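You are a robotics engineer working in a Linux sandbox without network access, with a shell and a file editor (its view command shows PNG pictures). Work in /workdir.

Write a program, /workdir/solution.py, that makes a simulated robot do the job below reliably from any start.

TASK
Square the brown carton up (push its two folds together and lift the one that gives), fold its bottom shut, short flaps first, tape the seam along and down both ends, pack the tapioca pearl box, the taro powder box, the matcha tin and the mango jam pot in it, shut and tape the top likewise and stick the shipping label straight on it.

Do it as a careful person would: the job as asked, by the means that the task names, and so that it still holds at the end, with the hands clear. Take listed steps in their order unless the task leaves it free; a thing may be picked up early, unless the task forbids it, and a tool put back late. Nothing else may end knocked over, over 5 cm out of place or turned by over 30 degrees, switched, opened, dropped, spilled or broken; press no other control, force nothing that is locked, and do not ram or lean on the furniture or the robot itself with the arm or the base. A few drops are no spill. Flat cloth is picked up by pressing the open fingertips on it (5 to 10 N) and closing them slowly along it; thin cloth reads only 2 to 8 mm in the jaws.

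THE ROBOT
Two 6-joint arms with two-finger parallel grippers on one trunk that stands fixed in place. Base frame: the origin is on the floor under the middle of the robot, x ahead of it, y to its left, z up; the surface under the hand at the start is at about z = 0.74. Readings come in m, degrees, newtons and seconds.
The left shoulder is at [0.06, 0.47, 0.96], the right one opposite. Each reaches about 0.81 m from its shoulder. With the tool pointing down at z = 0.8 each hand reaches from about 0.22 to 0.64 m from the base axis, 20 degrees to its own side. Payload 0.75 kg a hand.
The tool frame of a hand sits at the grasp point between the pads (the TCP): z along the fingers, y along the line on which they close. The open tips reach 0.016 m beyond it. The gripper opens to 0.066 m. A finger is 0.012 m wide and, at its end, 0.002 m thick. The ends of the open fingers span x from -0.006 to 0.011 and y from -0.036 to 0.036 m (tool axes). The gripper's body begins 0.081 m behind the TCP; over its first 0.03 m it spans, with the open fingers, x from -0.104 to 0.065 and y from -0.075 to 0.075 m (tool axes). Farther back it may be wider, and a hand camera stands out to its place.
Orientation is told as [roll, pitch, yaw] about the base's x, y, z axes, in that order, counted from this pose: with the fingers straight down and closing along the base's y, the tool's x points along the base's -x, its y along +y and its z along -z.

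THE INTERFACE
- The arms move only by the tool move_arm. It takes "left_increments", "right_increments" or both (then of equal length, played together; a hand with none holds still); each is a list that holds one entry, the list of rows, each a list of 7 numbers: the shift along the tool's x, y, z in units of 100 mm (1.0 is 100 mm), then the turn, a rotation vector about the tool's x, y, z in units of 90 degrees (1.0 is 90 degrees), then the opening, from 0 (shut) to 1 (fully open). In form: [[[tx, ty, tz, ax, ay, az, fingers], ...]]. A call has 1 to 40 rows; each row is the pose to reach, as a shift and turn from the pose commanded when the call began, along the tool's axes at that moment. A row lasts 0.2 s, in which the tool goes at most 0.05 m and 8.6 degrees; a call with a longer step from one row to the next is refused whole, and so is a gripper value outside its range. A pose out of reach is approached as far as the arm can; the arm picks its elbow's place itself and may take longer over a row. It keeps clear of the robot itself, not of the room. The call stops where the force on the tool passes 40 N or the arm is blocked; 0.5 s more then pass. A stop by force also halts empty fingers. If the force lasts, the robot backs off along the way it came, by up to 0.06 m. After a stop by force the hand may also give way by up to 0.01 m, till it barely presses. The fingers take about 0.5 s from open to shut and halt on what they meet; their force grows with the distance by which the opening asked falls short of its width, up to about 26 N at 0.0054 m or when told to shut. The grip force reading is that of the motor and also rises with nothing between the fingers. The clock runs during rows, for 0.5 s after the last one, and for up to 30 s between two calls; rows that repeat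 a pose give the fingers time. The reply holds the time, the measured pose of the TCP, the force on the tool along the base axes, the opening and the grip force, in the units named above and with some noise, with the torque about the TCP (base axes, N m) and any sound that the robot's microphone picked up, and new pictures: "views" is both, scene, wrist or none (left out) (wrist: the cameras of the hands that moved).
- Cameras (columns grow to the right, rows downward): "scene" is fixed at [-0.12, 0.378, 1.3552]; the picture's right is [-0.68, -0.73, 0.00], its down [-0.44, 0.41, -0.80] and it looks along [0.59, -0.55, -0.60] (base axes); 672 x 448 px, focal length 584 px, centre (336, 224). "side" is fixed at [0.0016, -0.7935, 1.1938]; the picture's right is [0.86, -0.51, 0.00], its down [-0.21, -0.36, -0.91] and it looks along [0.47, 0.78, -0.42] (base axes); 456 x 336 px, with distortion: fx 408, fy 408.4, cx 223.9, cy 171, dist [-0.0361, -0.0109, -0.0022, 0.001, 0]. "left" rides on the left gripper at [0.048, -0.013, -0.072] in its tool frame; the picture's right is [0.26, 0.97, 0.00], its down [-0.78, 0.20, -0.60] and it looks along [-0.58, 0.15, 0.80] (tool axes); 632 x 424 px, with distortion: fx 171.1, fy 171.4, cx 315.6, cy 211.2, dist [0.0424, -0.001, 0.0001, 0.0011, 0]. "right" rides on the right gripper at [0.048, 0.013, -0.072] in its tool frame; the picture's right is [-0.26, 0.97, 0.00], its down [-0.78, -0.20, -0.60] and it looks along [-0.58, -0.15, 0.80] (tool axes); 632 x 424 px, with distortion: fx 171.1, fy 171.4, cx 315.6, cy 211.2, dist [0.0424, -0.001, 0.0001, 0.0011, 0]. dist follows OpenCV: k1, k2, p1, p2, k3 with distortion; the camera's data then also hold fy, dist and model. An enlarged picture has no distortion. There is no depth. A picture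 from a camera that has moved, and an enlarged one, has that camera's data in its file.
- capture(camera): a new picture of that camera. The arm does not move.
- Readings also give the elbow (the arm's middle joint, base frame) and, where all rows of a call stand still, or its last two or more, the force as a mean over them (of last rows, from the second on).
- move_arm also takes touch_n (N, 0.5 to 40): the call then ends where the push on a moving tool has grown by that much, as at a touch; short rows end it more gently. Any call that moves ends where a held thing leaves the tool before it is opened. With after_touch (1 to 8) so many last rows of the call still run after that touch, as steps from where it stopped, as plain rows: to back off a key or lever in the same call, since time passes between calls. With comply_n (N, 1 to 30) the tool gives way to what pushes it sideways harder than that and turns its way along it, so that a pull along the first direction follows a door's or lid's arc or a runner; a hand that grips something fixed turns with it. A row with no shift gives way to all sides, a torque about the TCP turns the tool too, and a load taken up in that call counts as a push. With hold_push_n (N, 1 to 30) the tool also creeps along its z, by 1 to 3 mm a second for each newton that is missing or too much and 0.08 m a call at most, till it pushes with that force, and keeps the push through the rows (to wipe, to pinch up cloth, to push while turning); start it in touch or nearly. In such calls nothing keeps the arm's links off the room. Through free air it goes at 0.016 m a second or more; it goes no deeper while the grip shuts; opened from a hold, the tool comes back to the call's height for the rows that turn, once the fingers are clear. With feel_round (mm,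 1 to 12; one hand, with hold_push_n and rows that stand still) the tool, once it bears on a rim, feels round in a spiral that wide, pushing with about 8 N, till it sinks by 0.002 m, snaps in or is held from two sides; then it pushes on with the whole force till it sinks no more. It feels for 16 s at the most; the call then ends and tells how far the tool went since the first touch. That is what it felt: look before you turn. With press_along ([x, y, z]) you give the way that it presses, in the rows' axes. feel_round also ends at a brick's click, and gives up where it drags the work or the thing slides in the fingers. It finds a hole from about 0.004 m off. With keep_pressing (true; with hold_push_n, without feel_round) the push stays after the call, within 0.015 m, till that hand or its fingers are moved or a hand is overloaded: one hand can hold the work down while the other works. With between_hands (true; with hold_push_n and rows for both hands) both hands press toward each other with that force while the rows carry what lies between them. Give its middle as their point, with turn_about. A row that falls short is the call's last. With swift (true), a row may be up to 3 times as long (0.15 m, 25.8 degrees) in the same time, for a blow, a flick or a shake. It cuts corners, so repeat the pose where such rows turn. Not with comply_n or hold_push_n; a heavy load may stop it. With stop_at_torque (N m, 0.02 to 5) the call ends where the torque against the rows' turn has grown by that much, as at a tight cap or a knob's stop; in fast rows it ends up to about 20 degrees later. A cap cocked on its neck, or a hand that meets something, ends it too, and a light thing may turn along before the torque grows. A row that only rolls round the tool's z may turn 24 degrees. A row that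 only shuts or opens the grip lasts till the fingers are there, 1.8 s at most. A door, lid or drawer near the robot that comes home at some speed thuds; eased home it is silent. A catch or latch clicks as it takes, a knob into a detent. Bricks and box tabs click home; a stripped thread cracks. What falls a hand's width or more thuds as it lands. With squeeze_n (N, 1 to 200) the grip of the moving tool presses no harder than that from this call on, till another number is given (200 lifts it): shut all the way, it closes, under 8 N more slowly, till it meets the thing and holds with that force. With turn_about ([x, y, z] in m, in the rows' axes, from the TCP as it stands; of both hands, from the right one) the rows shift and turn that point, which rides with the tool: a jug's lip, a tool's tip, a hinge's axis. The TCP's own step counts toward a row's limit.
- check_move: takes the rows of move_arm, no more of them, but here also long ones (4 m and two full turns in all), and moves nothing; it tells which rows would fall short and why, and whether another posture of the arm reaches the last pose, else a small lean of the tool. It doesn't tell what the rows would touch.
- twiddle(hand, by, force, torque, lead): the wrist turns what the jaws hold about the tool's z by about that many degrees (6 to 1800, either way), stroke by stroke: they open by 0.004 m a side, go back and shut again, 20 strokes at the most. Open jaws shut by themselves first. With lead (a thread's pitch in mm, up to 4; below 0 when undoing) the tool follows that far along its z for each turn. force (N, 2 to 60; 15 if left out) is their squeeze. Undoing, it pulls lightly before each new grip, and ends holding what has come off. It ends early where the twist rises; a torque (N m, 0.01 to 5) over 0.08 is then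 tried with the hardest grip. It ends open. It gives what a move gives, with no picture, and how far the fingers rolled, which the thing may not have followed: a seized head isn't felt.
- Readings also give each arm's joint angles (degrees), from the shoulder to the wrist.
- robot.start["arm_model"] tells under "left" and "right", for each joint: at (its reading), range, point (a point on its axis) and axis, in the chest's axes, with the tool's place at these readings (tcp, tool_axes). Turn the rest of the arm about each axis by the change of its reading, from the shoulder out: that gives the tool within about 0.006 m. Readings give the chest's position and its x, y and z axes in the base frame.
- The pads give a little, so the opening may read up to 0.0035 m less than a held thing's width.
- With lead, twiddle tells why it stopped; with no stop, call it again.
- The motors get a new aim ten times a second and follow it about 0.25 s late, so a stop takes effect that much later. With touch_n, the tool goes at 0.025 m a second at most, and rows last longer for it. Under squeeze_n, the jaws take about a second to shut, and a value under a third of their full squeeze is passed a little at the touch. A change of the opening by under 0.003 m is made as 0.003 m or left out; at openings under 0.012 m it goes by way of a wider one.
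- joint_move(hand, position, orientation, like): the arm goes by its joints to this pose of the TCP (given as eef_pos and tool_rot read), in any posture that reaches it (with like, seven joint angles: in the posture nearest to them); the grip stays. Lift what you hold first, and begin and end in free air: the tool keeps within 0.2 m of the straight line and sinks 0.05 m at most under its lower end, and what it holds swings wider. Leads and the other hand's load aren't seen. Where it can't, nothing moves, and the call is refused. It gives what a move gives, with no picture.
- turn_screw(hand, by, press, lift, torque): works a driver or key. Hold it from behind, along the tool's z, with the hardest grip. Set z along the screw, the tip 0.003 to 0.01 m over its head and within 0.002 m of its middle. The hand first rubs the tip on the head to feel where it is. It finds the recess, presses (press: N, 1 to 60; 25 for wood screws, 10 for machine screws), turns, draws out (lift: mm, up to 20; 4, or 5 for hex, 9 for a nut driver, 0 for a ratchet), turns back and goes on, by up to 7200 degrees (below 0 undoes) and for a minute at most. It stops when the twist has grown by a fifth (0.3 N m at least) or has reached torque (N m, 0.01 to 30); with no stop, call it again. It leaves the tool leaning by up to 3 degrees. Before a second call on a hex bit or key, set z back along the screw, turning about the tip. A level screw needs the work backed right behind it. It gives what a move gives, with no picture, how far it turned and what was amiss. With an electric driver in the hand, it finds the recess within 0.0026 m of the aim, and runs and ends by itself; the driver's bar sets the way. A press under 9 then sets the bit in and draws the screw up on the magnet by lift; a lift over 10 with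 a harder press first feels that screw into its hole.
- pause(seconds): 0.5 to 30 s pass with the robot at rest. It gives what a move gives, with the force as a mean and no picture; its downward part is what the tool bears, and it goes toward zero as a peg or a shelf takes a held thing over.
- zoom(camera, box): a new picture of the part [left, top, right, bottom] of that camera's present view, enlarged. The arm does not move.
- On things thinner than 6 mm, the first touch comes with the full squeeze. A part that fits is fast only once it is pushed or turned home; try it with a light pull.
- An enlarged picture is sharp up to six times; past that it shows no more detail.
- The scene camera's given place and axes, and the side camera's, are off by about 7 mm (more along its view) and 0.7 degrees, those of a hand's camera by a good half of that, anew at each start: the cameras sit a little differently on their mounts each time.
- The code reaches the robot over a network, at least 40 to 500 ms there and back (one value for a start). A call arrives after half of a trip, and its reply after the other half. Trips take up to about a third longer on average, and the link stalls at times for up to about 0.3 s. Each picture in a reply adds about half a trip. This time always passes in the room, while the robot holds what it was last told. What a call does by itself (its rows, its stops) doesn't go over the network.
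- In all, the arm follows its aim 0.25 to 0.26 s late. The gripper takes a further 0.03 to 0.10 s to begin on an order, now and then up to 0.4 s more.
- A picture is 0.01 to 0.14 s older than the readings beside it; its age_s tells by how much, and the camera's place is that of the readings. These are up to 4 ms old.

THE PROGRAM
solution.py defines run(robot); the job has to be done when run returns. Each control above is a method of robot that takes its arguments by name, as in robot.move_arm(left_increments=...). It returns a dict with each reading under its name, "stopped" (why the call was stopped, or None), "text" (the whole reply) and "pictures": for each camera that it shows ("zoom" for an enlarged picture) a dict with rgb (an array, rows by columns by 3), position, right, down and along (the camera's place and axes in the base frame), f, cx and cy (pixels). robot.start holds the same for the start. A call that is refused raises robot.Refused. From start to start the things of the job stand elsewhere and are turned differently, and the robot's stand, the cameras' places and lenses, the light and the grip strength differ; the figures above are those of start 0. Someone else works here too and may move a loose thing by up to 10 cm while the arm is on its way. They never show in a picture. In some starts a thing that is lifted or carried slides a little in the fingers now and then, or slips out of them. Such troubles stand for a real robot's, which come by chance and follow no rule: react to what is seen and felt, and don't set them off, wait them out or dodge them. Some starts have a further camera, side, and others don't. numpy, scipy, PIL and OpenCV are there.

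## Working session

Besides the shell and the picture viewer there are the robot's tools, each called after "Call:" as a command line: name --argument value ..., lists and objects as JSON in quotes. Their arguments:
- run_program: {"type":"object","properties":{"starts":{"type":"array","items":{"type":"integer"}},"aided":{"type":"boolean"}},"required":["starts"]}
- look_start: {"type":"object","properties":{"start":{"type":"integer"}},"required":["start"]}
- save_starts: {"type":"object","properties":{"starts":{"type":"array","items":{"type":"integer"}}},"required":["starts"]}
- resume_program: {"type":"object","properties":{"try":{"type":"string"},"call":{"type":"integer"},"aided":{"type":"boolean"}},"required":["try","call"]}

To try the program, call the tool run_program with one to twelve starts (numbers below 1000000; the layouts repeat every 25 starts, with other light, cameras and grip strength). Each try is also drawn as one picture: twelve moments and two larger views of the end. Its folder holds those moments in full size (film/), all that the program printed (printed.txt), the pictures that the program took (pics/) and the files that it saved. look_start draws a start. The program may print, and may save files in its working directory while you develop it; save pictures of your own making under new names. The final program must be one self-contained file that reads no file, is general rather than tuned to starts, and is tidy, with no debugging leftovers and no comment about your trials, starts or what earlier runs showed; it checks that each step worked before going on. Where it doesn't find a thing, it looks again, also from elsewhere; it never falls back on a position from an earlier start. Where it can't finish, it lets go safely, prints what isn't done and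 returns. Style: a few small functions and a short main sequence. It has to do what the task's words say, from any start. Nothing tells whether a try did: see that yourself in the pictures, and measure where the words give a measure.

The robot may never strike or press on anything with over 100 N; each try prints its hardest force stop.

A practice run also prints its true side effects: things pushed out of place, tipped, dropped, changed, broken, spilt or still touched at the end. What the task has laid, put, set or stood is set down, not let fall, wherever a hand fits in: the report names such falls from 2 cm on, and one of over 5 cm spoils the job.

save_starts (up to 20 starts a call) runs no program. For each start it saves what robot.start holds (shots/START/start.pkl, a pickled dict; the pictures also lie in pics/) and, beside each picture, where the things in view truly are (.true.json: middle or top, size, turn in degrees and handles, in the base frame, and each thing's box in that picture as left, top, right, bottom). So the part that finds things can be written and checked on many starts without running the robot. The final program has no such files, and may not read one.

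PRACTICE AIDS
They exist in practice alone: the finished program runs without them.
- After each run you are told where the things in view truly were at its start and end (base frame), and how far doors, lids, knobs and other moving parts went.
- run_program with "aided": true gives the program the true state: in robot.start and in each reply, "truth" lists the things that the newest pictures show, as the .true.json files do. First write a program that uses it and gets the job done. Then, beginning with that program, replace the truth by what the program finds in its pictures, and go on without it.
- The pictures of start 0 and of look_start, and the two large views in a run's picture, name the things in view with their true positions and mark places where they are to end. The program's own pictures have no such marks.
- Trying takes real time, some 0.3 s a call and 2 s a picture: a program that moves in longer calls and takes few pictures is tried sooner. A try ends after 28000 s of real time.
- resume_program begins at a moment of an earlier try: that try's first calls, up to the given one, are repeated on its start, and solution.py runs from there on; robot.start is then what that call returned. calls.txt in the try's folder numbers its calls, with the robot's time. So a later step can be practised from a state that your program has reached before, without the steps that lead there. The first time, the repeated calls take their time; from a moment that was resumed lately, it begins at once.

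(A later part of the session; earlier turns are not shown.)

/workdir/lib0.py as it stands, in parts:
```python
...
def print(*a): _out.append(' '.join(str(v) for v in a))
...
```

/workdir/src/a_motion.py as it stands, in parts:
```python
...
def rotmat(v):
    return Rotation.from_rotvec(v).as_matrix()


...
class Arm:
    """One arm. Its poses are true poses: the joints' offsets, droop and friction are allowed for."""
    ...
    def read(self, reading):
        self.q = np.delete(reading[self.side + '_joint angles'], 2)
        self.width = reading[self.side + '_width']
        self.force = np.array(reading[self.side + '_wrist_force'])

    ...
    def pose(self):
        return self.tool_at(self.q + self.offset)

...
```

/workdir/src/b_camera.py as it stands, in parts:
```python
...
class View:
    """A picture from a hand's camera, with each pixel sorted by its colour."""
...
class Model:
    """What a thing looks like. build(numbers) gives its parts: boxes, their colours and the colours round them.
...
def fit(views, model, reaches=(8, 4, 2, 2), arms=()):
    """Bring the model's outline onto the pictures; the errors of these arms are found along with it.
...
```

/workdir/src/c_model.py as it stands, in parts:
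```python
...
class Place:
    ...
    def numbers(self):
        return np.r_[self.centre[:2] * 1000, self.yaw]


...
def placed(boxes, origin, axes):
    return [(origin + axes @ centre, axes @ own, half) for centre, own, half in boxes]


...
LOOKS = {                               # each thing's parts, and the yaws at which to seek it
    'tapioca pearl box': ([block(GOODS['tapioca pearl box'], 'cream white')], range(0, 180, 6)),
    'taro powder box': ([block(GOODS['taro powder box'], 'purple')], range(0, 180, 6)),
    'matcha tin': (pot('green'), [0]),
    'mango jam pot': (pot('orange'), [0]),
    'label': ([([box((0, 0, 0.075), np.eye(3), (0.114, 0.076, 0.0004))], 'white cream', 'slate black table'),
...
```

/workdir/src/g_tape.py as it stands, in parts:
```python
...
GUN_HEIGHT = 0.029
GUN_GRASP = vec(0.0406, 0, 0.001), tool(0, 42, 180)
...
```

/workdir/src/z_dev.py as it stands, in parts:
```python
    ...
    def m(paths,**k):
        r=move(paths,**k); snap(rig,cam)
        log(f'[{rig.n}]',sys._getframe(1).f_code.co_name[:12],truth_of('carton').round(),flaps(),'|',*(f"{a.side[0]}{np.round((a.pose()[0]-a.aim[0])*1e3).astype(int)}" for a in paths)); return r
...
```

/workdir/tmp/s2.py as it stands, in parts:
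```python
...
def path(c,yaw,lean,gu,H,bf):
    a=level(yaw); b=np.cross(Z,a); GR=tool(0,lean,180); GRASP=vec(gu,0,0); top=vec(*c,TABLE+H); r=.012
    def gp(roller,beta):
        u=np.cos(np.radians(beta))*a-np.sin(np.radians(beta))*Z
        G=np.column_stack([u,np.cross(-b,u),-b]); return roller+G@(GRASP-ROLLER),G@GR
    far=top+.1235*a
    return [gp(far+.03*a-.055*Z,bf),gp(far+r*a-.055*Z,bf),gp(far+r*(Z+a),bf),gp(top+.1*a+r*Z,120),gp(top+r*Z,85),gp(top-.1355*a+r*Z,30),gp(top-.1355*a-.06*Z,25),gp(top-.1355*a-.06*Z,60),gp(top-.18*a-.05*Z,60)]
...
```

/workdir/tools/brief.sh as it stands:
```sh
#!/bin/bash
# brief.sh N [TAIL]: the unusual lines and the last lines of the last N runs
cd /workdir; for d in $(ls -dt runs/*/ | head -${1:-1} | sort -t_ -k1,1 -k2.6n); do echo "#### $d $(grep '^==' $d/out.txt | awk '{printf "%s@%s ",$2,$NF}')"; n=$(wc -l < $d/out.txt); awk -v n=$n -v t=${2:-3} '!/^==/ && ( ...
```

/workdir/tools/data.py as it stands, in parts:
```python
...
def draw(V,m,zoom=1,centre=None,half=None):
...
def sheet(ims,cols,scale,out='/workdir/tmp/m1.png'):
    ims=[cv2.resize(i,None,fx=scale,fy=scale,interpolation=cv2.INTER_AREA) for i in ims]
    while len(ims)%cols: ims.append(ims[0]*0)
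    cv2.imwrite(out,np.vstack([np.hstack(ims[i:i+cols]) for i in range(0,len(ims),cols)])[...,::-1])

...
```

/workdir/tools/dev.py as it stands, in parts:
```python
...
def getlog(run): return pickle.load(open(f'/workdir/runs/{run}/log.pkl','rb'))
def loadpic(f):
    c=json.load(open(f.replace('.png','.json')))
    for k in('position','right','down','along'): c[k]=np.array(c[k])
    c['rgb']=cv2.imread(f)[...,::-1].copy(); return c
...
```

Call:
run_program --starts '[0,2,4,8,17,1]' --aided true

```text
start 0: the program ran to its end; ended at 2061 s after 912 calls; force stops 1, the hardest at 40 N; side effects: parcel left is still touched; picture: runs/098_start0/film.png
truly, at the start (base frame, m): brown carton middle [0.405, -0.149, 0.742], turned -87.0 degrees; tapioca pearl box middle [0.348, 0.185, 0.76], turned 176.0 degrees; brown carton inside top [0.361, -0.152, 0.828], turned -87.0 degrees; taro powder box middle [0.477, 0.175, 0.758], turned 81.0 degrees; matcha tin middle [0.469, 0.061, 0.76], turned -174.0 degrees; mango jam pot middle [0.37, 0.072, 0.76], turned -117.0 degrees; shipping label middle [0.625, 0.129, 0.815], turned -71.0 degrees; brown carton left wall middle [0.403, -0.114, 0.749], turned to 2.0 degrees (shut 90.0, open 0.0); brown carton front bottom flap middle [0.312, -0.155, 0.742], turned to 0.0 degrees (shut 90.0, open 0.0); brown carton left bottom flap middle [0.313, -0.119, 0.749], turned to 0.0 degrees (shut 90.0, open 0.0); brown carton back wall middle [0.415, -0.319, 0.752], turned to 178.0 degrees (shut 90.0, open 0.0); brown carton back bottom flap middle [0.322, -0.324, 0.752], turned to 0.0 degrees (shut 90.0, open 0.0); brown carton left top flap middle [0.493, -0.109, 0.749], turned to 0.0 degrees (shut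 90.0, open 0.0); brown carton front top flap middle [0.499, -0.144, 0.742], turned to 0.0 degrees (shut 90.0, open 0.0); brown carton right wall middle [0.417, -0.354, 0.745], turned to 2.0 degrees (shut 90.0, open 0.0); brown carton right bottom flap middle [0.327, -0.359, 0.745], turned to -0.0 degrees (shut 90.0, open 0.0)
truly, at the end (base frame, m): brown carton middle [0.364, -0.085, 0.792], turned -30.0 degrees; tapioca pearl box middle [0.39, -0.154, 0.767], turned -33.0 degrees; brown carton inside top [0.32, -0.16, 0.748], turned -30.0 degrees; taro powder box middle [0.351, -0.223, 0.765], turned 149.0 degrees; matcha tin middle [0.295, -0.091, 0.768], turned 164.0 degrees; mango jam pot middle [0.252, -0.163, 0.768], turned -28.0 degrees; shipping label middle [0.625, 0.129, 0.815], turned -71.0 degrees; red tape gun middle [0.476, -0.555, 0.769], turned 13.0 degrees; brown carton back top flap middle [0.294, -0.211, 0.875], turned to 42.2 degrees (shut 90.0, open 0.0); brown carton right wall middle [0.427, -0.221, 0.792], turned to 89.0 degrees (shut 90.0, open 0.0); brown carton right top flap middle [0.389, -0.2, 0.841], turned to 87.6 degrees (shut 90.0, open 0.0); brown carton back wall middle [0.279, -0.236, 0.793], turned to 91.0 degrees (shut 90.0, open 0.0); brown carton front top flap middle [0.347, -0.113, 0.871], turned to 49.5 degrees (shut 90.0, open 0.0)
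truly, parts that move: brown carton left wall turns from 90 (shut) to 0 (open) degrees: 2 at the start, 2 to 135 on the way, 89 at the end; brown carton front bottom flap turns from 90 (shut) to 0 (open) degrees: 0 at the start, -5.2 to 90.3 on the way, 90 at the end; brown carton left bottom flap turns from 90 (shut) to 0 (open) degrees: 0 at the start, -0.9 to 138.5 on the way, 89.7 at the end; brown carton back wall turns from 90 (shut) to 0 (open) degrees: 178 at the start, 45 to 178 on the way, 91 at the end; brown carton back bottom flap turns from 90 (shut) to 0 (open) degrees: 0 at the start, -2.4 to 90.3 on the way, 89.9 at the end; brown carton left top flap turns from 90 (shut) to 0 (open) degrees: 0 at the start, -0.4 to 125.4 on the way, 88 at the end; brown carton front top flap turns from 90 (shut) to 0 (open) degrees: 0 at the start, -3.2 to 90.3 on the way, 49.5 at the end; brown carton right wall turns from 90 (shut) to 0 (open) degrees: 2 at the start, 2 to 135 on the way, 89 at the end

start 2: the program ran to its end; ended at 1477 s after 594 calls; force stops 0; side effects: none; picture: runs/098_start2/film.png
truly, at the start (base frame, m): brown carton middle [0.365, -0.142, 0.742], turned -70.0 degrees; tapioca pearl box middle [0.346, 0.15, 0.76], turned 42.0 degrees; brown carton inside top [0.323, -0.158, 0.828], turned -70.0 degrees; taro powder box middle [0.224, 0.114, 0.758], turned -103.0 degrees; matcha tin middle [0.457, 0.06, 0.76], turned -95.0 degrees; mango jam pot middle [0.294, 0.315, 0.76], turned 16.0 degrees; shipping label middle [0.582, 0.11, 0.815], turned -108.0 degrees; brown carton left bottom flap middle [0.268, -0.141, 0.749], turned to 0.0 degrees (shut 90.0, open 0.0); brown carton left wall middle [0.353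, -0.109, 0.749], turned to 2.0 degrees (shut 90.0, open 0.0); brown carton front bottom flap middle [0.277, -0.175, 0.742], turned to 0.0 degrees (shut 90.0, open 0.0); brown carton left top flap middle [0.437, -0.078, 0.749], turned to 0.0 degrees (shut 90.0, open 0.0); label feeder middle [0.607, 0.102, 0.777], turned -108.0 degrees; brown carton front top flap middle [0.453, -0.109, 0.742], turned to 0.0 degrees (shut 90.0, open 0.0); brown carton back bottom flap middle [0.336, -0.334, 0.752], turned to 0.0 degrees (shut 90.0, open 0.0); brown carton back wall middle [0.424, -0.301, 0.752], turned to 178.0 degrees (shut 90.0, open 0.0); brown carton back top flap middle [0.512, -0.269, 0.752], turned to 0.0 degrees (shut 90.0, open 0.0)
truly, at the end (base frame, m): brown carton middle [0.392, -0.089, 0.792], turned -35.0 degrees; tapioca pearl box middle [0.416, -0.156, 0.767], turned -41.0 degrees; brown carton inside top [0.342, -0.159, 0.748], turned -35.0 degrees; taro powder box middle [0.363, -0.223, 0.765], turned 143.0 degrees; matcha tin middle [0.322, -0.086, 0.768], turned -67.0 degrees; mango jam pot middle [0.274, -0.155, 0.768], turned -148.0 degrees; shipping label middle [0.351, -0.116, 0.845], turned -126.0 degrees; brown carton right top flap middle [0.407, -0.205, 0.839], turned to 90.0 degrees (shut 90.0, open 0.0); brown carton back top flap middle [0.318, -0.196, 0.843], turned to 90.0 degrees (shut 90.0, open 0.0); brown carton back wall middle [0.293, -0.231, 0.792], turned to 90.4 degrees (shut 90.0, open 0.0); brown carton right wall middle [0.442, -0.23, 0.792], turned to 89.6 degrees (shut 90.0, open 0.0); red tape gun middle [0.457, -0.545, 0.769], turned 3.0 degrees; brown carton front top flap middle [0.367, -0.124, 0.843], turned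 to 90.3 degrees (shut 90.0, open 0.0); brown carton left top flap middle [0.278, -0.114, 0.839], turned to 90.0 degrees (shut 90.0, open 0.0); brown carton back bottom flap middle [0.318, -0.196, 0.742], turned to 90.0 degrees (shut 90.0, open 0.0); label feeder middle [0.607, 0.102, 0.777], turned -108.0 degrees
truly, parts that move: brown carton left bottom flap turns from 90 (shut) to 0 (open) degrees: 0 at the start, 0 to 138.5 on the way, 89.7 at the end; brown carton left wall turns from 90 (shut) to 0 (open) degrees: 2 at the start, 2 to 135 on the way, 89.6 at the end; brown carton front bottom flap turns from 90 (shut) to 0 (open) degrees: 0 at the start, -4.9 to 90.3 on the way, 90 at the end; brown carton left top flap turns from 90 (shut) to 0 (open) degrees: 0 at the start, -0.3 to 125.4 on the way, 90 at the end; brown carton front top flap turns from 90 (shut) to 0 (open) degrees: 0 at the start, -4.1 to 90.3 on the way, 90.3 at the end; brown carton back bottom flap turns from 90 (shut) to 0 (open) degrees: 0 at the start, -4.7 to 90.4 on the way, 90 at the end; brown carton back wall turns from 90 (shut) to 0 (open) degrees: 178 at the start, 45 to 178 on the way, 90.4 at the end; brown carton back top flap turns from 90 (shut) to 0 (open) degrees: 0 at the start, -2.9 to 90.3 on the way, 90 at the end

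start 4: the program ran to its end; ended at 1427 s after 608 calls; force stops 0; side effects: none; picture: runs/098_start4/film.png
truly, at the start (base frame, m): brown carton middle [0.39, -0.155, 0.742], turned -90.0 degrees; tapioca pearl box middle [0.361, 0.068, 0.76], turned 8.0 degrees; brown carton inside top [0.345, -0.155, 0.828], turned -90.0 degrees; taro powder box middle [0.583, -0.025, 0.758], turned -10.0 degrees; matcha tin middle [0.513, 0.22, 0.76], turned -114.0 degrees; mango jam pot middle [0.294, 0.175, 0.76], turned 174.0 degrees; shipping label middle [0.555, 0.09, 0.815], turned -90.0 degrees; label feeder middle [0.581, 0.09, 0.777], turned -90.0 degrees; brown carton left wall middle [0.39, -0.12, 0.749], turned to 2.0 degrees (shut 90.0, open 0.0); brown carton back wall middle [0.39, -0.325, 0.752], turned to 178.0 degrees (shut 90.0, open 0.0); brown carton front bottom flap middle [0.296, -0.155, 0.742], turned to 0.0 degrees (shut 90.0, open 0.0); brown carton left bottom flap middle [0.3, -0.12, 0.749], turned to 0.0 degrees (shut 90.0, open 0.0); brown carton back bottom flap middle [0.296, -0.325, 0.752], turned to 0.0 degrees (shut 90.0, open 0.0); brown carton left top flap middle [0.48, -0.12, 0.749], turned to 0.0 degrees (shut 90.0, open 0.0); brown carton front top flap middle [0.484, -0.155, 0.742], turned to 0.0 degrees (shut 90.0, open 0.0); brown carton right wall middle [0.39, -0.36, 0.745], turned to 2.0 degrees (shut 90.0, open 0.0)
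truly, at the end (base frame, m): brown carton middle [0.395, -0.086, 0.792], turned -37.0 degrees; tapioca pearl box middle [0.412, -0.157, 0.767], turned -38.0 degrees; brown carton inside top [0.343, -0.155, 0.748], turned -37.0 degrees; taro powder box middle [0.365, -0.223, 0.765], turned -37.0 degrees; matcha tin middle [0.325, -0.084, 0.768], turned -18.0 degrees; mango jam pot middle [0.274, -0.15, 0.768], turned -93.0 degrees; shipping label middle [0.351, -0.108, 0.845], turned -128.0 degrees; brown carton right top flap middle [0.406, -0.203, 0.839], turned to 90.0 degrees (shut 90.0, open 0.0); brown carton back top flap middle [0.318, -0.191, 0.843], turned to 90.0 degrees (shut 90.0, open 0.0); red tape gun middle [0.417, -0.565, 0.769], turned 10.0 degrees; brown carton back wall middle [0.292, -0.226, 0.792], turned to 90.9 degrees (shut 90.0, open 0.0); brown carton right wall middle [0.441, -0.229, 0.792], turned to 89.1 degrees (shut 90.0, open 0.0); brown carton front top flap middle [0.369, -0.12, 0.843], turned to 90.3 degrees (shut 90.0, open 0.0); label feeder middle [0.581, 0.09, 0.777], turned -90.0 degrees; brown carton left top flap middle [0.281, -0.108, 0.839], turned to 90.0 degrees (shut 90.0, open 0.0); brown carton back bottom flap middle [0.318, -0.191, 0.742], turned to 90.0 degrees (shut 90.0, open 0.0)
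truly, parts that move: brown carton left wall turns from 90 (shut) to 0 (open) degrees: 2 at the start, 2 to 135 on the way, 89.1 at the end; brown carton back wall turns from 90 (shut) to 0 (open) degrees: 178 at the start, 45 to 178 on the way, 90.9 at the end; brown carton front bottom flap turns from 90 (shut) to 0 (open) degrees: 0 at the start, -4.2 to 90.3 on the way, 90 at the end; brown carton left bottom flap turns from 90 (shut) to 0 (open) degrees: 0 at the start, -1.2 to 140 on the way, 89.7 at the end; brown carton back bottom flap turns from 90 (shut) to 0 (open) degrees: 0 at the start, -4.6 to 90.3 on the way, 90 at the end; brown carton left top flap turns from 90 (shut) to 0 (open) degrees: 0 at the start, -0.8 to 125.4 on the way, 90 at the end; brown carton front top flap turns from 90 (shut) to 0 (open) degrees: 0 at the start, -2.8 to 90.3 on the way, 90.3 at the end; brown carton right wall turns from 90 (shut) to 0 (open) degrees: 2 at the start, 2 to 135 on the way, 89.1 at the end

start 8: the program ran to its end; ended at 1150 s after 504 calls; force stops 0; side effects: none; picture: runs/098_start8/film.png
truly, at the start (base frame, m): brown carton middle [0.518, -0.234, 0.742], turned -94.0 degrees; tapioca pearl box middle [0.445, 0.026, 0.76], turned 144.0 degrees; brown carton inside top [0.474, -0.231, 0.828], turned -94.0 degrees; taro powder box middle [0.309, 0.053, 0.758], turned -179.0 degrees; matcha tin middle [0.618, -0.057, 0.76], turned -35.0 degrees; mango jam pot middle [0.396, 0.203, 0.76], turned -12.0 degrees; shipping label middle [0.601, 0.072, 0.815], turned -69.0 degrees; brown carton left bottom flap middle [0.431, -0.193, 0.749], turned to 0.0 degrees (shut 90.0, open 0.0); brown carton front bottom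 flap middle [0.425, -0.227, 0.742], turned to 0.0 degrees (shut 90.0, open 0.0); label feeder middle [0.625, 0.082, 0.777], turned -69.0 degrees; brown carton back bottom flap middle [0.412, -0.397, 0.752], turned to 0.0 degrees (shut 90.0, open 0.0); brown carton left wall middle [0.521, -0.199, 0.749], turned to 2.0 degrees (shut 90.0, open 0.0); brown carton back wall middle [0.505, -0.404, 0.752], turned to 178.0 degrees (shut 90.0, open 0.0); brown carton left top flap middle [0.611, -0.206, 0.749], turned to 0.0 degrees (shut 90.0, open 0.0); brown carton front top flap middle [0.612, -0.242, 0.742], turned to 0.0 degrees (shut 90.0, open 0.0); brown carton back top flap middle [0.599, -0.411, 0.752], turned to 0.0 degrees (shut 90.0, open 0.0)
truly, at the end (base frame, m): brown carton middle [0.386, -0.122, 0.792], turned -25.0 degrees; tapioca pearl box middle [0.42, -0.19, 0.767], turned 155.0 degrees; brown carton inside top [0.35, -0.201, 0.748], turned -25.0 degrees; taro powder box middle [0.384, -0.263, 0.765], turned 155.0 degrees; matcha tin middle [0.618, -0.057, 0.76], turned -35.0 degrees; mango jam pot middle [0.396, 0.203, 0.76], turned -12.0 degrees; shipping label middle [0.601, 0.072, 0.815], turned -69.0 degrees; brown carton back top flap middle [0.315, -0.282, 0.886], turned to -1.5 degrees (shut 90.0, open 0.0); brown carton right top flap middle [0.462, -0.252, 0.882], turned to 0.2 degrees (shut 90.0, open 0.0); brown carton back wall middle [0.316, -0.281, 0.792], turned to 90.8 degrees (shut 90.0, open 0.0); brown carton left top flap middle [0.241, -0.151, 0.882], turned to 0.8 degrees (shut 90.0, open 0.0); brown carton front top flap middle [0.386, -0.123, 0.886], turned to 0.3 degrees (shut 90.0, open 0.0); brown carton right wall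 middle [0.462, -0.253, 0.792], turned to 89.2 degrees (shut 90.0, open 0.0); brown carton back bottom flap middle [0.334, -0.242, 0.742], turned to 90.1 degrees (shut 90.0, open 0.0); red tape gun middle [0.458, -0.628, 0.769], turned -1.0 degrees; brown carton right bottom flap middle [0.422, -0.235, 0.746], turned to 89.9 degrees (shut 90.0, open 0.0)
truly, parts that move: brown carton left bottom flap turns from 90 (shut) to 0 (open) degrees: 0 at the start, -0.4 to 141.8 on the way, 89.9 at the end; brown carton front bottom flap turns from 90 (shut) to 0 (open) degrees: 0 at the start, -7.4 to 90.5 on the way, 90.1 at the end; brown carton back bottom flap turns from 90 (shut) to 0 (open) degrees: 0 at the start, -4.6 to 90.7 on the way, 90.1 at the end; brown carton left wall turns from 90 (shut) to 0 (open) degrees: 2 at the start, 2 to 135 on the way, 89.2 at the end; brown carton back wall turns from 90 (shut) to 0 (open) degrees: 178 at the start, 45 to 178 on the way, 90.8 at the end; brown carton left top flap turns from 90 (shut) to 0 (open) degrees: 0 at the start, 0 to 0.9 on the way, 0.8 at the end; brown carton front top flap turns from 90 (shut) to 0 (open) degrees: 0 at the start, -5.1 to 4.2 on the way, 0.3 at the end; brown carton back top flap turns from 90 (shut) to 0 (open) degrees: 0 at the start, -8.3 to 1.6 on the way, -1.5 at the end

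start 17: the program ran to its end; ended at 994 s after 392 calls; force stops 1, the hardest at 40 N; side effects: none; picture: runs/098_start17/film.png
truly, at the start (base frame, m): brown carton middle [0.505, -0.151, 0.742], turned -87.0 degrees; tapioca pearl box middle [0.399, 0.216, 0.76], turned 129.0 degrees; brown carton inside top [0.46, -0.153, 0.828], turned -87.0 degrees; taro powder box middle [0.538, 0.078, 0.758], turned 83.0 degrees; matcha tin middle [0.621, 0.297, 0.76], turned 153.0 degrees; mango jam pot middle [0.359, 0.091, 0.76], turned -119.0 degrees; shipping label middle [0.651, 0.131, 0.815], turned -66.0 degrees; brown carton left bottom flap middle [0.413, -0.121, 0.749], turned to 0.0 degrees (shut 90.0, open 0.0); brown carton front bottom flap middle [0.411, -0.156, 0.742], turned to 0.0 degrees (shut 90.0, open 0.0); brown carton left wall middle [0.503, -0.116, 0.749], turned to 2.0 degrees (shut 90.0, open 0.0); water globe middle [0.41, 0.84, 0.789], turned -90.0 degrees; brown carton back bottom flap middle [0.419, -0.326, 0.752], turned to 0.0 degrees (shut 90.0, open 0.0); brown carton back wall middle [0.513, -0.321, 0.752], turned to 178.0 degrees (shut 90.0, open 0.0); brown carton left top flap middle [0.593, -0.112, 0.749], turned to 0.0 degrees (shut 90.0, open 0.0); brown carton front top flap middle [0.598, -0.147, 0.742], turned to 0.0 degrees (shut 90.0, open 0.0); coffee cylinder middle [0.39, 0.955, 0.787], turned -90.0 degrees
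truly, at the end (base frame, m): brown carton middle [0.342, -0.033, 0.876], turned 166.0 degrees; tapioca pearl box middle [0.399, 0.216, 0.76], turned 129.0 degrees; brown carton inside top [0.321, -0.117, 0.921], turned 166.0 degrees; taro powder box middle [0.538, 0.078, 0.758], turned 83.0 degrees; matcha tin middle [0.621, 0.297, 0.76], turned 153.0 degrees; mango jam pot middle [0.359, 0.091, 0.76], turned -119.0 degrees; shipping label middle [0.651, 0.131, 0.815], turned -66.0 degrees; red tape gun middle [0.454, -0.616, 0.769], turned 1.0 degrees; brown carton front bottom flap middle [0.334, -0.066, 0.953], turned to 53.2 degrees (shut 90.0, open 0.0); brown carton right bottom flap middle [0.245, -0.098, 0.925], turned to 87.5 degrees (shut 90.0, open 0.0); brown carton left bottom flap middle [0.398, -0.136, 0.925], turned to 87.5 degrees (shut 90.0, open 0.0); brown carton right wall middle [0.203, -0.088, 0.876], turned to 89.9 degrees (shut 90.0, open 0.0); brown carton front top flap middle [0.342, -0.033, 0.783], turned to 0.1 degrees (shut 90.0, open 0.0)
truly, parts that move: brown carton left bottom flap turns from 90 (shut) to 0 (open) degrees: 0 at the start, -0.9 to 138.4 on the way, 87.5 at the end; brown carton front bottom flap turns from 90 (shut) to 0 (open) degrees: 0 at the start, -5 to 90.3 on the way, 53.2 at the end; brown carton left wall turns from 90 (shut) to 0 (open) degrees: 2 at the start, 2 to 135 on the way, 89.9 at the end; brown carton back bottom flap turns from 90 (shut) to 0 (open) degrees: 0 at the start, -4.3 to 90.3 on the way, 52.8 at the end; brown carton back wall turns from 90 (shut) to 0 (open) degrees: 178 at the start, 45 to 178 on the way, 90.1 at the end; brown carton left top flap turns from 90 (shut) to 0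 (open) degrees: 0 at the start, 0 to 0 on the way, 0 at the end; brown carton front top flap turns from 90 (shut) to 0 (open) degrees: 0 at the start, -3 to 0.7 on the way, 0.1 at the end; brown carton back top flap turns from 90 (shut) to 0 (open) degrees: 0 at the start, -1.3 to 1.7 on the way, 0.9 at the end

start 1: the program ran to its end; ended at 1858 s after 814 calls; force stops 0; side effects: none; picture: runs/098_start1/film.png
truly, at the start (base frame, m): brown carton middle [0.435, -0.125, 0.742], turned -62.0 degrees; tapioca pearl box middle [0.321, 0.245, 0.76], turned -9.0 degrees; brown carton inside top [0.395, -0.146, 0.828], turned -62.0 degrees; taro powder box middle [0.352, 0.101, 0.758], turned 67.0 degrees; matcha tin middle [0.465, 0.144, 0.76], turned 144.0 degrees; mango jam pot middle [0.601, 0.278, 0.76], turned 63.0 degrees; shipping label middle [0.59, 0.153, 0.815], turned -123.0 degrees; label feeder middle [0.611, 0.139, 0.777], turned -123.0 degrees; brown carton left bottom flap middle [0.339, -0.136, 0.749], turned to 0.0 degrees (shut 90.0, open 0.0); brown carton front bottom flap middle [0.352, -0.169, 0.742], turned to 0.0 degrees (shut 90.0, open 0.0); brown carton left wall middle [0.418, -0.094, 0.749], turned to 2.0 degrees (shut 90.0, open 0.0); brown carton left top flap middle [0.498, -0.051, 0.749], turned to 0.0 degrees (shut 90.0, open 0.0); brown carton front top flap middle [0.518, -0.08, 0.742], turned to 0.0 degrees (shut 90.0, open 0.0); brown carton back bottom flap middle [0.432, -0.319, 0.752], turned to 0.0 degrees (shut 90.0, open 0.0); brown carton back wall middle [0.515, -0.274, 0.752], turned to 178.0 degrees (shut 90.0, open 0.0); brown carton right bottom flap middle [0.452, -0.348, 0.745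], turned to -0.0 degrees (shut 90.0, open 0.0)
truly, at the end (base frame, m): brown carton middle [0.376, -0.087, 0.792], turned -35.0 degrees; tapioca pearl box middle [0.402, -0.153, 0.767], turned 140.0 degrees; brown carton inside top [0.327, -0.158, 0.748], turned -35.0 degrees; taro powder box middle [0.352, -0.222, 0.765], turned -35.0 degrees; matcha tin middle [0.312, -0.082, 0.768], turned -108.0 degrees; mango jam pot middle [0.261, -0.156, 0.768], turned -136.0 degrees; shipping label middle [0.59, 0.153, 0.815], turned -123.0 degrees; brown carton back top flap middle [0.299, -0.204, 0.87], turned to 51.5 degrees (shut 90.0, open 0.0); brown carton right top flap middle [0.392, -0.204, 0.841], turned to 88.1 degrees (shut 90.0, open 0.0); brown carton back wall middle [0.279, -0.231, 0.792], turned to 90.9 degrees (shut 90.0, open 0.0); brown carton right wall middle [0.428, -0.229, 0.792], turned to 89.1 degrees (shut 90.0, open 0.0); brown carton front top flap middle [0.356, -0.115, 0.869], turned to 53.1 degrees (shut 90.0, open 0.0); red tape gun middle [0.511, -0.509, 0.769], turned 26.0 degrees; brown carton left top flap middle [0.263, -0.114, 0.841], turned to 88.2 degrees (shut 90.0, open 0.0); brown carton back bottom flap middle [0.304, -0.196, 0.742], turned to 90.0 degrees (shut 90.0, open 0.0); label feeder middle [0.611, 0.139, 0.777], turned -123.0 degrees
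truly, parts that move: brown carton left bottom flap turns from 90 (shut) to 0 (open) degrees: 0 at the start, 0 to 137.8 on the way, 89.7 at the end; brown carton front bottom flap turns from 90 (shut) to 0 (open) degrees: 0 at the start, -5.8 to 90.3 on the way, 90 at the end; brown carton left wall turns from 90 (shut) to 0 (open) degrees: 2 at the start, 2 to 135 on the way, 89.1 at the end; brown carton left top flap turns from 90 (shut) to 0 (open) degrees: 0 at the start, -0.7 to 125.4 on the way, 88.2 at the end; brown carton front top flap turns from 90 (shut) to 0 (open) degrees: 0 at the start, -4.7 to 90.3 on the way, 53.1 at the end; brown carton back bottom flap turns from 90 (shut) to 0 (open) degrees: 0 at the start, -4.1 to 90.4 on the way, 90 at the end; brown carton back wall turns from 90 (shut) to 0 (open) degrees: 178 at the start, 45 to 178 on the way, 90.9 at the end; brown carton right bottom flap turns from 90 (shut) to 0 (open) degrees: -0 at the start, -2.9 to 141.8 on the way, 89.7 at the end
```

```bash
cd /workdir; tools/brief.sh 6 1
```

```text
#### runs/098_start0/ 0@0 1@48 2@58 3@196 4@210 5@243 6@271 7@306 8@349 9@375 10@388 11@642 12@687 13@722 
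[94] STOP stopped in row 6 (right hand): the force on the tool passed its limit at 40 N (the readings are from after the < steps attempt open_carton push_folds move
[94] RETRY an arm was stopped
[340] TEXT heard: snap
[340] rips [1, 3, 3, 2]
[423] RETRY the tapioca pearl box is not in the fingers
[471] STOP stopped in row 4 (right hand): the held thing left the tool; the commanded pose is now the measured one < attempt pack pick go move
[471] RETRY an arm was stopped
[733] RETRY the tape gun does not sit well in the fingers
[813] TEXT heard: snap
[823] rips [0, 0, 0, 0]
[827] STOP stopped in row 6 (right hand): the held thing left the tool; the commanded pose is now the measured one < steps attempt tape put_gun_down move
[827] RETRY an arm was stopped
[901] RETRY the tape does not stick
FAIL Failed('the tape does not stick') attempt:1541 > tape:1611 > tape_seam:1458
#### runs/098_start1/ 0@0 1@48 2@58 3@106 4@120 5@153 6@181 7@216 8@259 9@285 10@298 11@490 12@535 13@570 14@680 
[250] TEXT heard: snap
[250] rips [1, 4, 5, 2]
[401] RETRY the matcha tin is not where it was
[581] RETRY the tape gun does not sit well in the fingers
[663] TEXT heard: snap
[671] rips [1, 0, 0, 0]
[688] RETRY a pose is out of reach
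[748] RETRY a pose is out of reach
[808] RETRY a pose is out of reach
FAIL Failed('a pose is out of reach') attempt:1541 > stick_label:1639 > take_label:1484 > travel:327 > route:179
#### runs/098_start2/ 0@0 1@48 2@58 3@106 4@120 5@153 6@181 7@216 8@259 9@285 10@298 11@451 12@496 13@531 14@568 end@594 
[250] TEXT heard: snap
[250] rips [1, 4, 3, 2]
[557] TEXT heard: rip, snap, rip
[559] TEXT heard: snap
[559] rips [1, 5, 5, 3]
#### runs/098_start4/ 0@0 1@48 2@74 3@122 4@136 5@169 6@197 7@236 8@273 9@299 10@312 11@465 12@510 13@545 14@582 end@608 
[264] TEXT heard: snap
[264] rips [1, 4, 4, 2]
[571] TEXT heard: rip, snap, rip
[573] TEXT heard: snap
[573] rips [1, 4, 3, 3]
#### runs/098_start8/ 0@0 1@48 2@73 3@121 4@135 5@174 6@212 7@247 8@290 9@316 10@329 
[281] TEXT heard: snap
[281] rips [1, 4, 5, 2]
[398] RETRY the matcha tin is out of reach
[448] RETRY the matcha tin is out of reach
[498] RETRY the matcha tin is out of reach
FAIL Failed('the matcha tin is out of reach') pack_goods:1633 > attempt:1541 > pack:1325 > shift:1290
#### runs/098_start17/ 0@0 1@48 2@58 3@106 4@120 5@153 6@181 7@216 
[236] STOP stopped in row 4 (right hand): the force on the tool passed its limit at 40 N (the readings are from after the < attempt tape tape_seam roll move
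[236] RETRY an arm was stopped
[314] RETRY the tape does not stick
[381] RETRY a pose is out of reach
FAIL Failed('a pose is out of reach') attempt:1541 > tape:1611 > tape_seam:1452 > travel:327 > route:179
```

```bash
cd /workdir && cat tools/trace.py; python3 tools/trace.py 098_start1 570 583 | cut -c1-220; python3 tools/trace.py 098_start0 726 735| cut -c1-220; ls runs/098_start1/pics | grep -E "^(2[23]|57|58)" | grep png
```

```text
# trace.py RUN first last : pose errors of each move
exec(open('/workdir/tools/dev.py').read())
for e in getlog(sys.argv[1]):
    if int(sys.argv[2])<=e['n']<=int(sys.argv[3]) and e['name']=='move_arm':
        for s in('left','right'):
            if s+'_increments' in e['args']:
                a=e['arms'][s]; p,R=chain(s,a['q']+a['offset'])[2:]; p=p+a['base']/1000; tip=p+TIP*R[:,2]
                print(e['n'],s[0],'tip',np.round((tip-TABLE*Z)*1e3).astype(int),'err',np.round((p-a['aim'][0])*1e3).astype(int),np.round(np.degrees(rotvec(R@a['aim'][1].T))).astype(int),'push',np.round(a['push']).astype(int),'F',np.round(a['force']).astype(int),'w %.1f'%(a['width']*1e3))
570 r tip [ 287 -220  155] err [-1 -1  1] [0 0 0] push [0 0 0] F [ 2  3 -2] w 65.9
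571 r tip [ 361 -420  305] err [-2 -2  1] [0 0 0] push [0 0 0] F [ 0  0 -3] w 65.9
574 r tip [ 420 -645  107] err [-3 -1 -2] [0 0 0] push [0 0 0] F [0 0 2] w 53.0
577 r tip [ 419 -646   17] err [-2 -2 -1] [0 0 0] push [0 0 0] F [-2  2  2] w 53.0
578 r tip [ 420 -646   17] err [-2 -2 -1] [ 0  0 -1] push [0 0 0] F [-2  2  2] w 21.8
579 r tip [ 417 -645  137] err [-4 -1 -1] [0 1 0] push [0 0 0] F [ 1  0 -6] w 21.8
582 l tip [ 278 -123  113] err [ 1 -2  3] [0 0 0] push [0 0 0] F [-3  5  6] w 65.9
583 l tip [ 271 -103  163] err [-2 -1 -3] [0 0 0] push [0 0 0] F [ 3 -7 -2] w 65.9
726 r tip [ 420 -646  106] err [-1  1 -2] [0 0 0] push [0 0 0] F [0 0 1] w 52.5
729 r tip [ 420 -647   16] err [-2  1 -2] [0 0 0] push [0 0 0] F [-1  2  3] w 52.5
730 r tip [ 421 -648   16] err [-1  0 -2] [0 0 0] push [0 0 0] F [-3  1  2] w 21.7
731 r tip [ 421 -646  137] err [-1  2 -1] [0 0 0] push [0 0 0] F [ 1  0 -7] w 21.7
734 l tip [ 279 -123  111] err [ 1 -1  2] [0 0 0] push [0 0 0] F [-1  5  4] w 66.1
735 l tip [ 272 -101  165] err [-2  1 -1] [0 0 0] push [0 0 0] F [ 2 -6 -1] w 66.1
221_left.png
223_right.png
```

```bash
cd /workdir && ls runs/098_start1/pics | head -60 | tr '\n' ' '; ls runs/098_start1/pics | wc -l; sed -n '225,232p;579,584p' runs/098_start1/calls.txt | cut -c1-150; cat tools/data.py
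```

```text
000_left.json 000_left.png 000_right.json 000_right.png 000_scene.json 000_scene.png 000_side.json 000_side.png 006_left.json 006_left.png 010_left.json 010_left.png 016_left.json 016_left.png 020_left.json 020_left.png 024_left.json 024_left.png 028_left.json 028_left.png 033_left.json 033_left.png 037_left.json 037_left.png 042_right.json 042_right.png 046_right.json 046_right.png 050_right.json 050_right.png 054_right.json 054_right.png 058_right.json 058_right.png 062_right.json 062_right.png 068_right.json 068_right.png 076_right.json 076_right.png 081_left.json 081_left.png 083_right.json 083_right.png 094_left.json 094_left.png 096_right.json 096_right.png 119_left.json 119_left.png 121_right.json 121_right.png 137_left.json 137_left.png 139_right.json 139_right.png 153_left.json 153_left.png 155_right.json 155_right.png 292
225 548.6 s capture
226 556.6 s move_arm
227 557.8 s pause
228 557.9 s capture
229 560.4 s move_arm
230 561.6 s move_arm
231 564.3 s move_arm
232 565.4 s pause
579 1339.8 s move_arm
580 1341.0 s pause
581 1341.1 s capture
582 1342.4 s move_arm
583 1344.0 s move_arm
584 1345.5 s move_arm
exec(open('/workdir/tools/dev.py').read())
import os
class FakeArm:
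    def __init__(s,side): s.side=side; s.offset=np.zeros(6); s.mount=np.zeros(6); s.table=None; s.base=np.zeros(3)
    tool_at=Arm.tool_at
def dataset(run,arms=None,first=0):
    L=getlog(run); T={}; arms=arms or {s:FakeArm(s) for s in('left','right')}; V=[]
    fs=[f for f in sorted(glob.glob(f'/workdir/runs/{run}/pics/*.png')) if '/000_' not in f]
    caps=[e for e in L if e['name'] in('capture','zoom')]; caps=caps[len(caps)-len(fs):]
    for e in L:
        for t in e['reply'].get('truth') or []: T[t['name']]=t
        if any(e is c for c in caps):
            f=fs.pop(0); c=e['args']['camera']
            if c in arms and e['n']>=first:
                arms[c].q=e['arms'][c]['q']; v=View(arms[c],loadpic(f)); v.file=f; v.truth=dict(T); v.n=e['n']; V.append(v)
    return arms,V,T
RUNS=[f'075_start{s}' for s in(0,3,4,8,9,12,15,18,21,24)]
def draw(V,m,zoom=1,centre=None,half=None):
    ims=[]; P=m.edges(m.numbers)[0]
    for v,mk,pl in zip(V,*m.found):
        im=cv2.resize(v.cam['rgb'],None,fx=zoom,fy=zoom,interpolation=cv2.INTER_CUBIC)
        r=(P[mk]-v.eye)@v.axes; e=(r*pl).sum(1)/np.linalg.norm(r,axis=1)/PIXEL
        for p,ee in zip((project(v.cam,P[mk])+.5)*zoom-.5,e): cv2.circle(im,(int(round(p[0])),int(round(p[1]))),1,(0,0,255) if abs(ee)<1 else(255,0,0),-1)
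        if half:
            c=np.clip(project(v.cam,P.mean(0)),half,(632-half,424-half)).astype(int)*zoom; im=im[c[1]-half*zoom:c[1]+half*zoom,c[0]-half*zoom:c[0]+half*zoom]
        ims.append(im)
    return ims
PAL=np.array([(0,0,0),(90,140,100),(170,120,70),(60,70,110),(255,255,255),(240,230,150),(170,110,220),(0,200,0),(255,140,0),(220,0,0),(0,255,255)],np.uint8)
def sheet(ims,cols,scale,out='/workdir/tmp/m1.png'):
    ims=[cv2.resize(i,None,fx=scale,fy=scale,interpolation=cv2.INTER_AREA) for i in ims]
    while len(ims)%cols: ims.append(ims[0]*0)
    cv2.imwrite(out,np.vstack([np.hstack(ims[i:i+cols]) for i in range(0,len(ims),cols)])[...,::-1])

def calibrated(run):
    arms,V,T=dataset(run); f=f'/workdir/tmp/cal_{run}.pkl'
    if not os.path.exists(f):
        t=T['brown carton']; sh=Model(lambda n:[(lying_boxes(spot(n),2),'card','table')],vec(t['centre'][0]*1e3,t['centre'][1]*1e3,t['yaw']+90),(.1,.1,.02))
        fit(V[:12],sh,(24,12,6,3,2,2),list(arms.values())); pickle.dump({s:(a.base,a.offset,a.mount) for s,a in arms.items()},open(f,'wb'))
    for s,c in pickle.load(open(f,'rb')).items(): arms[s].base,arms[s].offset,arms[s].mount=c
    for v in V: v.locate()
    return arms,V,T
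```

```bash
cd /workdir && cat >> tools/data.py <<'E'

_LOGS={}
def views_of(run):
    """{call number: (file, log entry)}"""
    if run not in _LOGS:
        L=getlog(run); fs=[f for f in sorted(glob.glob(f'/workdir/runs/{run}/pics/*.png'),key=lambda f:int(os.path.basename(f).split('_')[0])) if '/000_' not in f]
        caps=[e for e in L if e['name'] in('capture','zoom')]; n=min(len(fs),len(caps))
        _LOGS[run]={e['n']:(f,e) for f,e in zip(fs[len(fs)-n:],caps[len(caps)-n:])}
    return _LOGS[run]
def view_at(run,n):
    f,e=views_of(run)[n]; a=Arm.__new__(Arm); a.__dict__.update(e['arms'][e['args']['camera']]); return View(a,loadpic(f))
def truth_at(run,n):
    T={}
    for e in getlog(run):
        if e['n']<=n:
            for t in e['reply'].get('truth') or []: T[t['name'].replace('brown carton ','')]=t
    return T
E
cat > tmp/sg.py <<'E'
exec(open('/workdir/tools/data.py').read())
def grasp_fit(view):
    pos, rot = view.arm.pose()
    def grasp(n): return GUN_GRASP[0] + n[:3] / 1000, rotmat(np.radians(n[3:])) @ GUN_GRASP[1]
    def build(n):
        at, own = grasp(n); axes = rot @ own.T
        return [(placed(boxes, pos - axes @ (at + GUN_HEIGHT * Z), axes), *colours) for boxes, *colours in LOOKS['tape gun'][0]]
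    model = Model(build, (0, 0, 0, 0, -12, 0), (3, 1, 3, 2, 6, 2), 0.008)
    fit([view], model, (24, 12, 6, 3, 2)); return model
ims=[]
for run in sorted(os.path.basename(d) for d in glob.glob('runs/09[68]_*')):
    for n,(f,e) in views_of(run).items():
        a=e['arms']['right']
        if e['args']['camera']=='right' and abs(a['width']-.0217)<.003 and len(a['load'])==5:
            v=view_at(run,n); m=grasp_fit(v); print(run,n,m.numbers.round(1),'%.2f'%m.share)
            if (run,n) in(('098_start1',581),('098_start0',733),('098_start1',228),('098_start17',228)): ims+=draw([v],m)
sheet(ims,2,1)
E
python3 tmp/sg.py
```

```text
096_start0 232 [ -5.2  -0.7  -1.3  -0.9 -11.   -1.3] 0.62
096_start14 236 [ -3.9   0.3   0.5   0.2 -13.7  -1.2] 0.58
096_start14 610 [ -5.1  -0.1  -1.4  -0.1 -12.9  -1. ] 0.61
096_start17 233 [ -2.6  -1.2  -4.1  -0.  -10.9  -0.8] 0.70
096_start5 301 [ -4.    0.3   0.9   0.3 -14.4  -1.1] 0.59
096_start5 609 [ -3.6   0.2   1.1   0.5 -14.8  -1. ] 0.61
096_start8 258 [-2.3 -0.4  0.1 -0.3 -2.  -1.2] 0.63
098_start0 323 [ -2.5  -0.7  -0.3  -0.2 -11.4  -1.1] 0.64
098_start0 733 [-4.6 -0.8 -0.4 -0.8 -6.9 -1.1] 0.45
098_start0 801 [ -4.5  -1.1  -1.3  -0.8 -11.2  -1. ] 0.65
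098_start0 892 [ -5.4  -1.2  -1.   -0.6 -11.5  -1.2] 0.71
098_start1 233 [-1.9 -1.8 -0.5  1.6  0.1  0.6] 0.55
098_start1 581 [-1.  -1.  -1.3 -0.2  0.6 -0.3] 0.49
098_start1 649 [-3.  -1.3  1.2  1.2  1.4  0.8] 0.52
098_start17 233 [ -3.7  -1.4  -3.4  -0.2 -11.5  -0.6] 0.62
098_start17 305 [ -2.9  -1.3  -2.6   0.3 -11.8  -0.7] 0.70
098_start17 381 [ -0.5  -1.7  -1.8   0.2 -12.4  -0.8] 0.69
098_start2 233 [-0.2 -0.1 -0.8  1.6  1.9  1. ] 0.59
098_start2 542 [ 0.4  0.6 -0.9 -0.2  1.1  0.1] 0.58
098_start4 247 [ -4.2   0.2  -2.6  -0.8 -11.7  -1.3] 0.69
098_start4 556 [ -5.3  -0.1  -2.7  -0.9 -11.1  -1.7] 0.68
098_start8 264 [-2.4 -0.3 -2.8  0.  -8.1 -1.1] 0.68
```

View /workdir/tmp/m1.png

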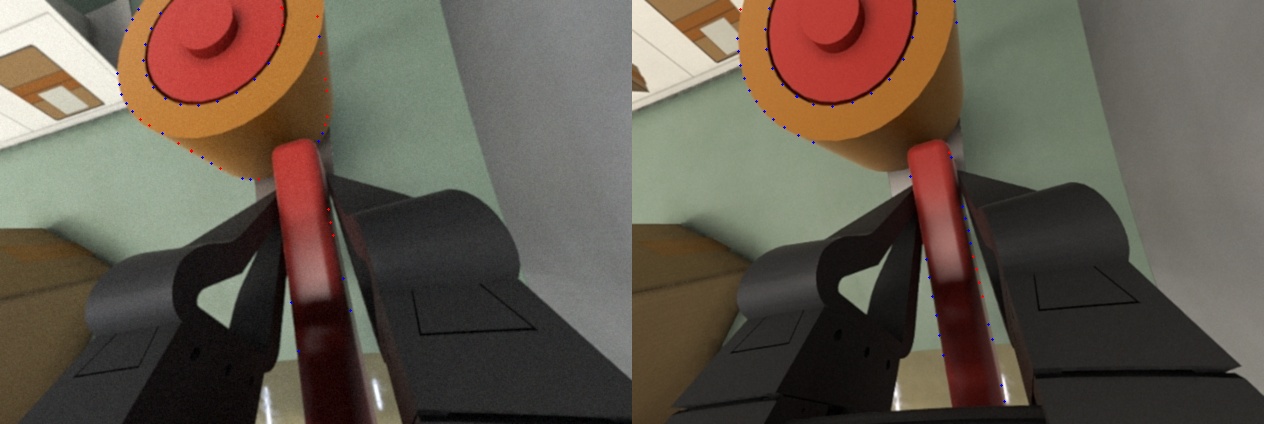

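```bash
cd /workdir && python3 tools/trace.py 098_start17 222 238 | cut -c1-220; python3 tools/trace.py 096_start17 230 240 | cut -c1-220; grep -n "^\[2[12]" runs/098_start17/out.txt | cut -c1-150; echo; python3 tools/trace.py 098_start0 78 96| cut -c1-220; sed -n '12,22p' runs/098_start0/out.txt | cut -c1-160
```

```text
223 r tip [ 330 -536  251] err [ 0  0 -1] [0 0 0] push [0 0 0] F [-3  2  0] w 65.9
226 r tip [ 423 -641  108] err [ 0 -1  0] [0 0 0] push [0 0 0] F [ 3 -2 -2] w 52.9
229 r tip [ 421 -640   15] err [-1  1 -3] [0 0 0] push [0 0 0] F [-2  2  2] w 52.9
230 r tip [ 421 -641   16] err [-1  0 -2] [0 0 0] push [0 0 0] F [-4  3  3] w 21.8
231 r tip [ 421 -640  136] err [-1  1 -2] [0 0 0] push [0 0 0] F [ 1 -1 -8] w 21.8
234 r tip [ 548 -263  407] err [ 1  0 -3] [-1  0  0] push [0 0 0] F [-7 -1 -8] w 21.8
235 r tip [ 610 -304  247] err [ 0 -3 -3] [-1  0  0] push [0 0 0] F [-4 -1 -4] w 21.8
236 r tip [ 604 -304  186] err [  8 -10 -66] [-1  6 -1] push [-3  2  0] F [-8  0 -4] w 21.8
237 l tip [ 282 -116  198] err [ 0 -1  4] [0 0 0] push [0 0 0] F [0 1 4] w 65.9
238 l tip [277 -95 264] err [ 1  0 13] [-1 -1  0] push [0 0 0] F [ 3 -6  0] w 65.9
230 r tip [ 421 -639   16] err [-1  0 -2] [0 0 0] push [0 0 0] F [-2  0  0] w 21.8
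231 r tip [ 421 -639  136] err [-1  1 -2] [0 0 1] push [0 0 0] F [ 0  0 -7] w 21.8
234 r tip [ 536 -266  406] err [ 1  1 -4] [0 1 0] push [0 0 0] F [-7  0 -9] w 21.8
235 r tip [ 596 -307  247] err [-1 -1 -3] [-1  0  0] push [0 0 0] F [-9  1 -6] w 21.8
236 r tip [ 586 -302  245] err [ 1 -3 -6] [0 1 0] push [-3  2  0] F [15 -2 -3] w 21.8
237 r tip [ 583 -299  288] err [-2 -1 -4] [0 1 0] push [-3  2  1] F [-2 -2 -6] w 21.8
238 r tip [ 542 -267  340] err [-3  6 -6] [0 2 0] push [-2  1  1] F [10  0 -2] w 21.8
239 r tip [ 541 -267  334] err [-3  5 -6] [0 1 1] push [-2  1 -6] F [9 0 2] w 21.8
240 r tip [ 367 -159  379] err [-3  2 -3] [0 1 0] push [-1  1 -6] F [3 2 3] w 21.8
28:[225] carton 351 -158 -31 89 sh 0.92 e 5 3 1  TOUR
29:[228] tape g 371 -641 1 sh 0.68 e 5 2 0  

78 r tip [ 420 -294   13] err [0 0 2] [0 0 0] push [0 0 0] F [-4 -2 17] w 65.0
79 r tip [ 420 -294   13] err [0 0 2] [0 0 0] push [  0   0 -14] F [-3 -2 27] w 65.0
80 l tip [ 336 -119    2] err [0 0 1] [0 0 0] push [0 0 0] F [-1  4  3] w 0.0
81 l tip [ 336 -121    3] err [ 0 -2  2] [0 0 0] push [ 0  0 -9] F [-5 10 15] w 0.0
82 l tip [ 336 -120    9] err [-3  1 -3] [0 0 0] push [0 0 0] F [-3  6  2] w 0.0
83 l tip [ 351 -126   10] err [-2  1 -1] [1 0 0] push [0 0 0] F [-4 10  5] w 0.0
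84 l tip [ 355 -127   11] err [1 0 6] [0 0 0] push [ 3 -1 -3] F [-7 10 10] w 0.0
85 l tip [ 355 -127   10] err [2 0 5] [ 0 -1  0] push [  3  -1 -10] F [-7 12 19] w 0.0
86 l tip [ 337 -123   14] err [-2 -2  0] [0 0 0] push [0 0 0] F [-1  6  2] w 0.0
87 l tip [ 353 -126   11] err [0 1 0] [0 0 0] push [0 0 0] F [-2  6  2] w 0.0
88 l tip [ 356 -125    6] err [2 1 1] [0 0 0] push [ 3 -1 -3] F [-3  4  8] w 0.0
89 l tip [ 355 -126    6] err [2 1 1] [0 0 0] push [  3  -1 -14] F [-3  3 10] w 0.0
90 l tip [ 355 -126    5] err [2 1 0] [0 0 0] push [  3  -1 -14] F [-3  1 13] w 0.0
91 r tip [ 423 -293   60] err [ 3  1 -1] [0 0 0] push [0 0 0] F [ 0 -1 -3] w 65.8
92 r tip [ 324 -471   86] err [ 0 -1  0] [0 0 0] push [0 0 0] F [ 3 -2 -3] w 65.8
93 r tip [ 321 -470   25] err [-3  0 -2] [ 0  1 -1] push [0 0 0] F [-8 -1 15] w 64.4
94 r tip [ 329 -466   25] err [ -5 -15  -1] [ 0  1 -2] push [1 3 0] F [3 2 2] w 65.0
95 l tip [ 357 -127    8] err [ 1 -1  3] [0 0 0] push [0 0 0] F [-1  2 -2] w 13.0
96 l tip [ 339 -116   74] err [ 1 -4 13] [-1  0  0] push [0 0 0] F [ 2 -6 -4] w 13.0
[58] goal [ 450. -220.  -24.]
== 2 open_carton at call 58
[64] carton 401 -146 4 sh 0.99 e -4 3 1  
[75] carton 453 -221 -24 sh 0.98 e -4 3 1  
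[85] in [8.7 0.5 7.2] 2.9
[89] in [8.4 1.9 2.9] 2.9
[94] STOP stopped in row 6 (right hand): the force on the tool passed its limit at 40 N (the readings are from after the < steps attempt open_carton push_folds 
[94] RETRY an arm was stopped
[154] carton 463 -228 -26 sh 0.97 e -4 3 1  
[165] carton 451 -220 -24 sh 0.96 e -4 4 1  
[175] in [ 5.9 -1.5  3.6] 2.2
```

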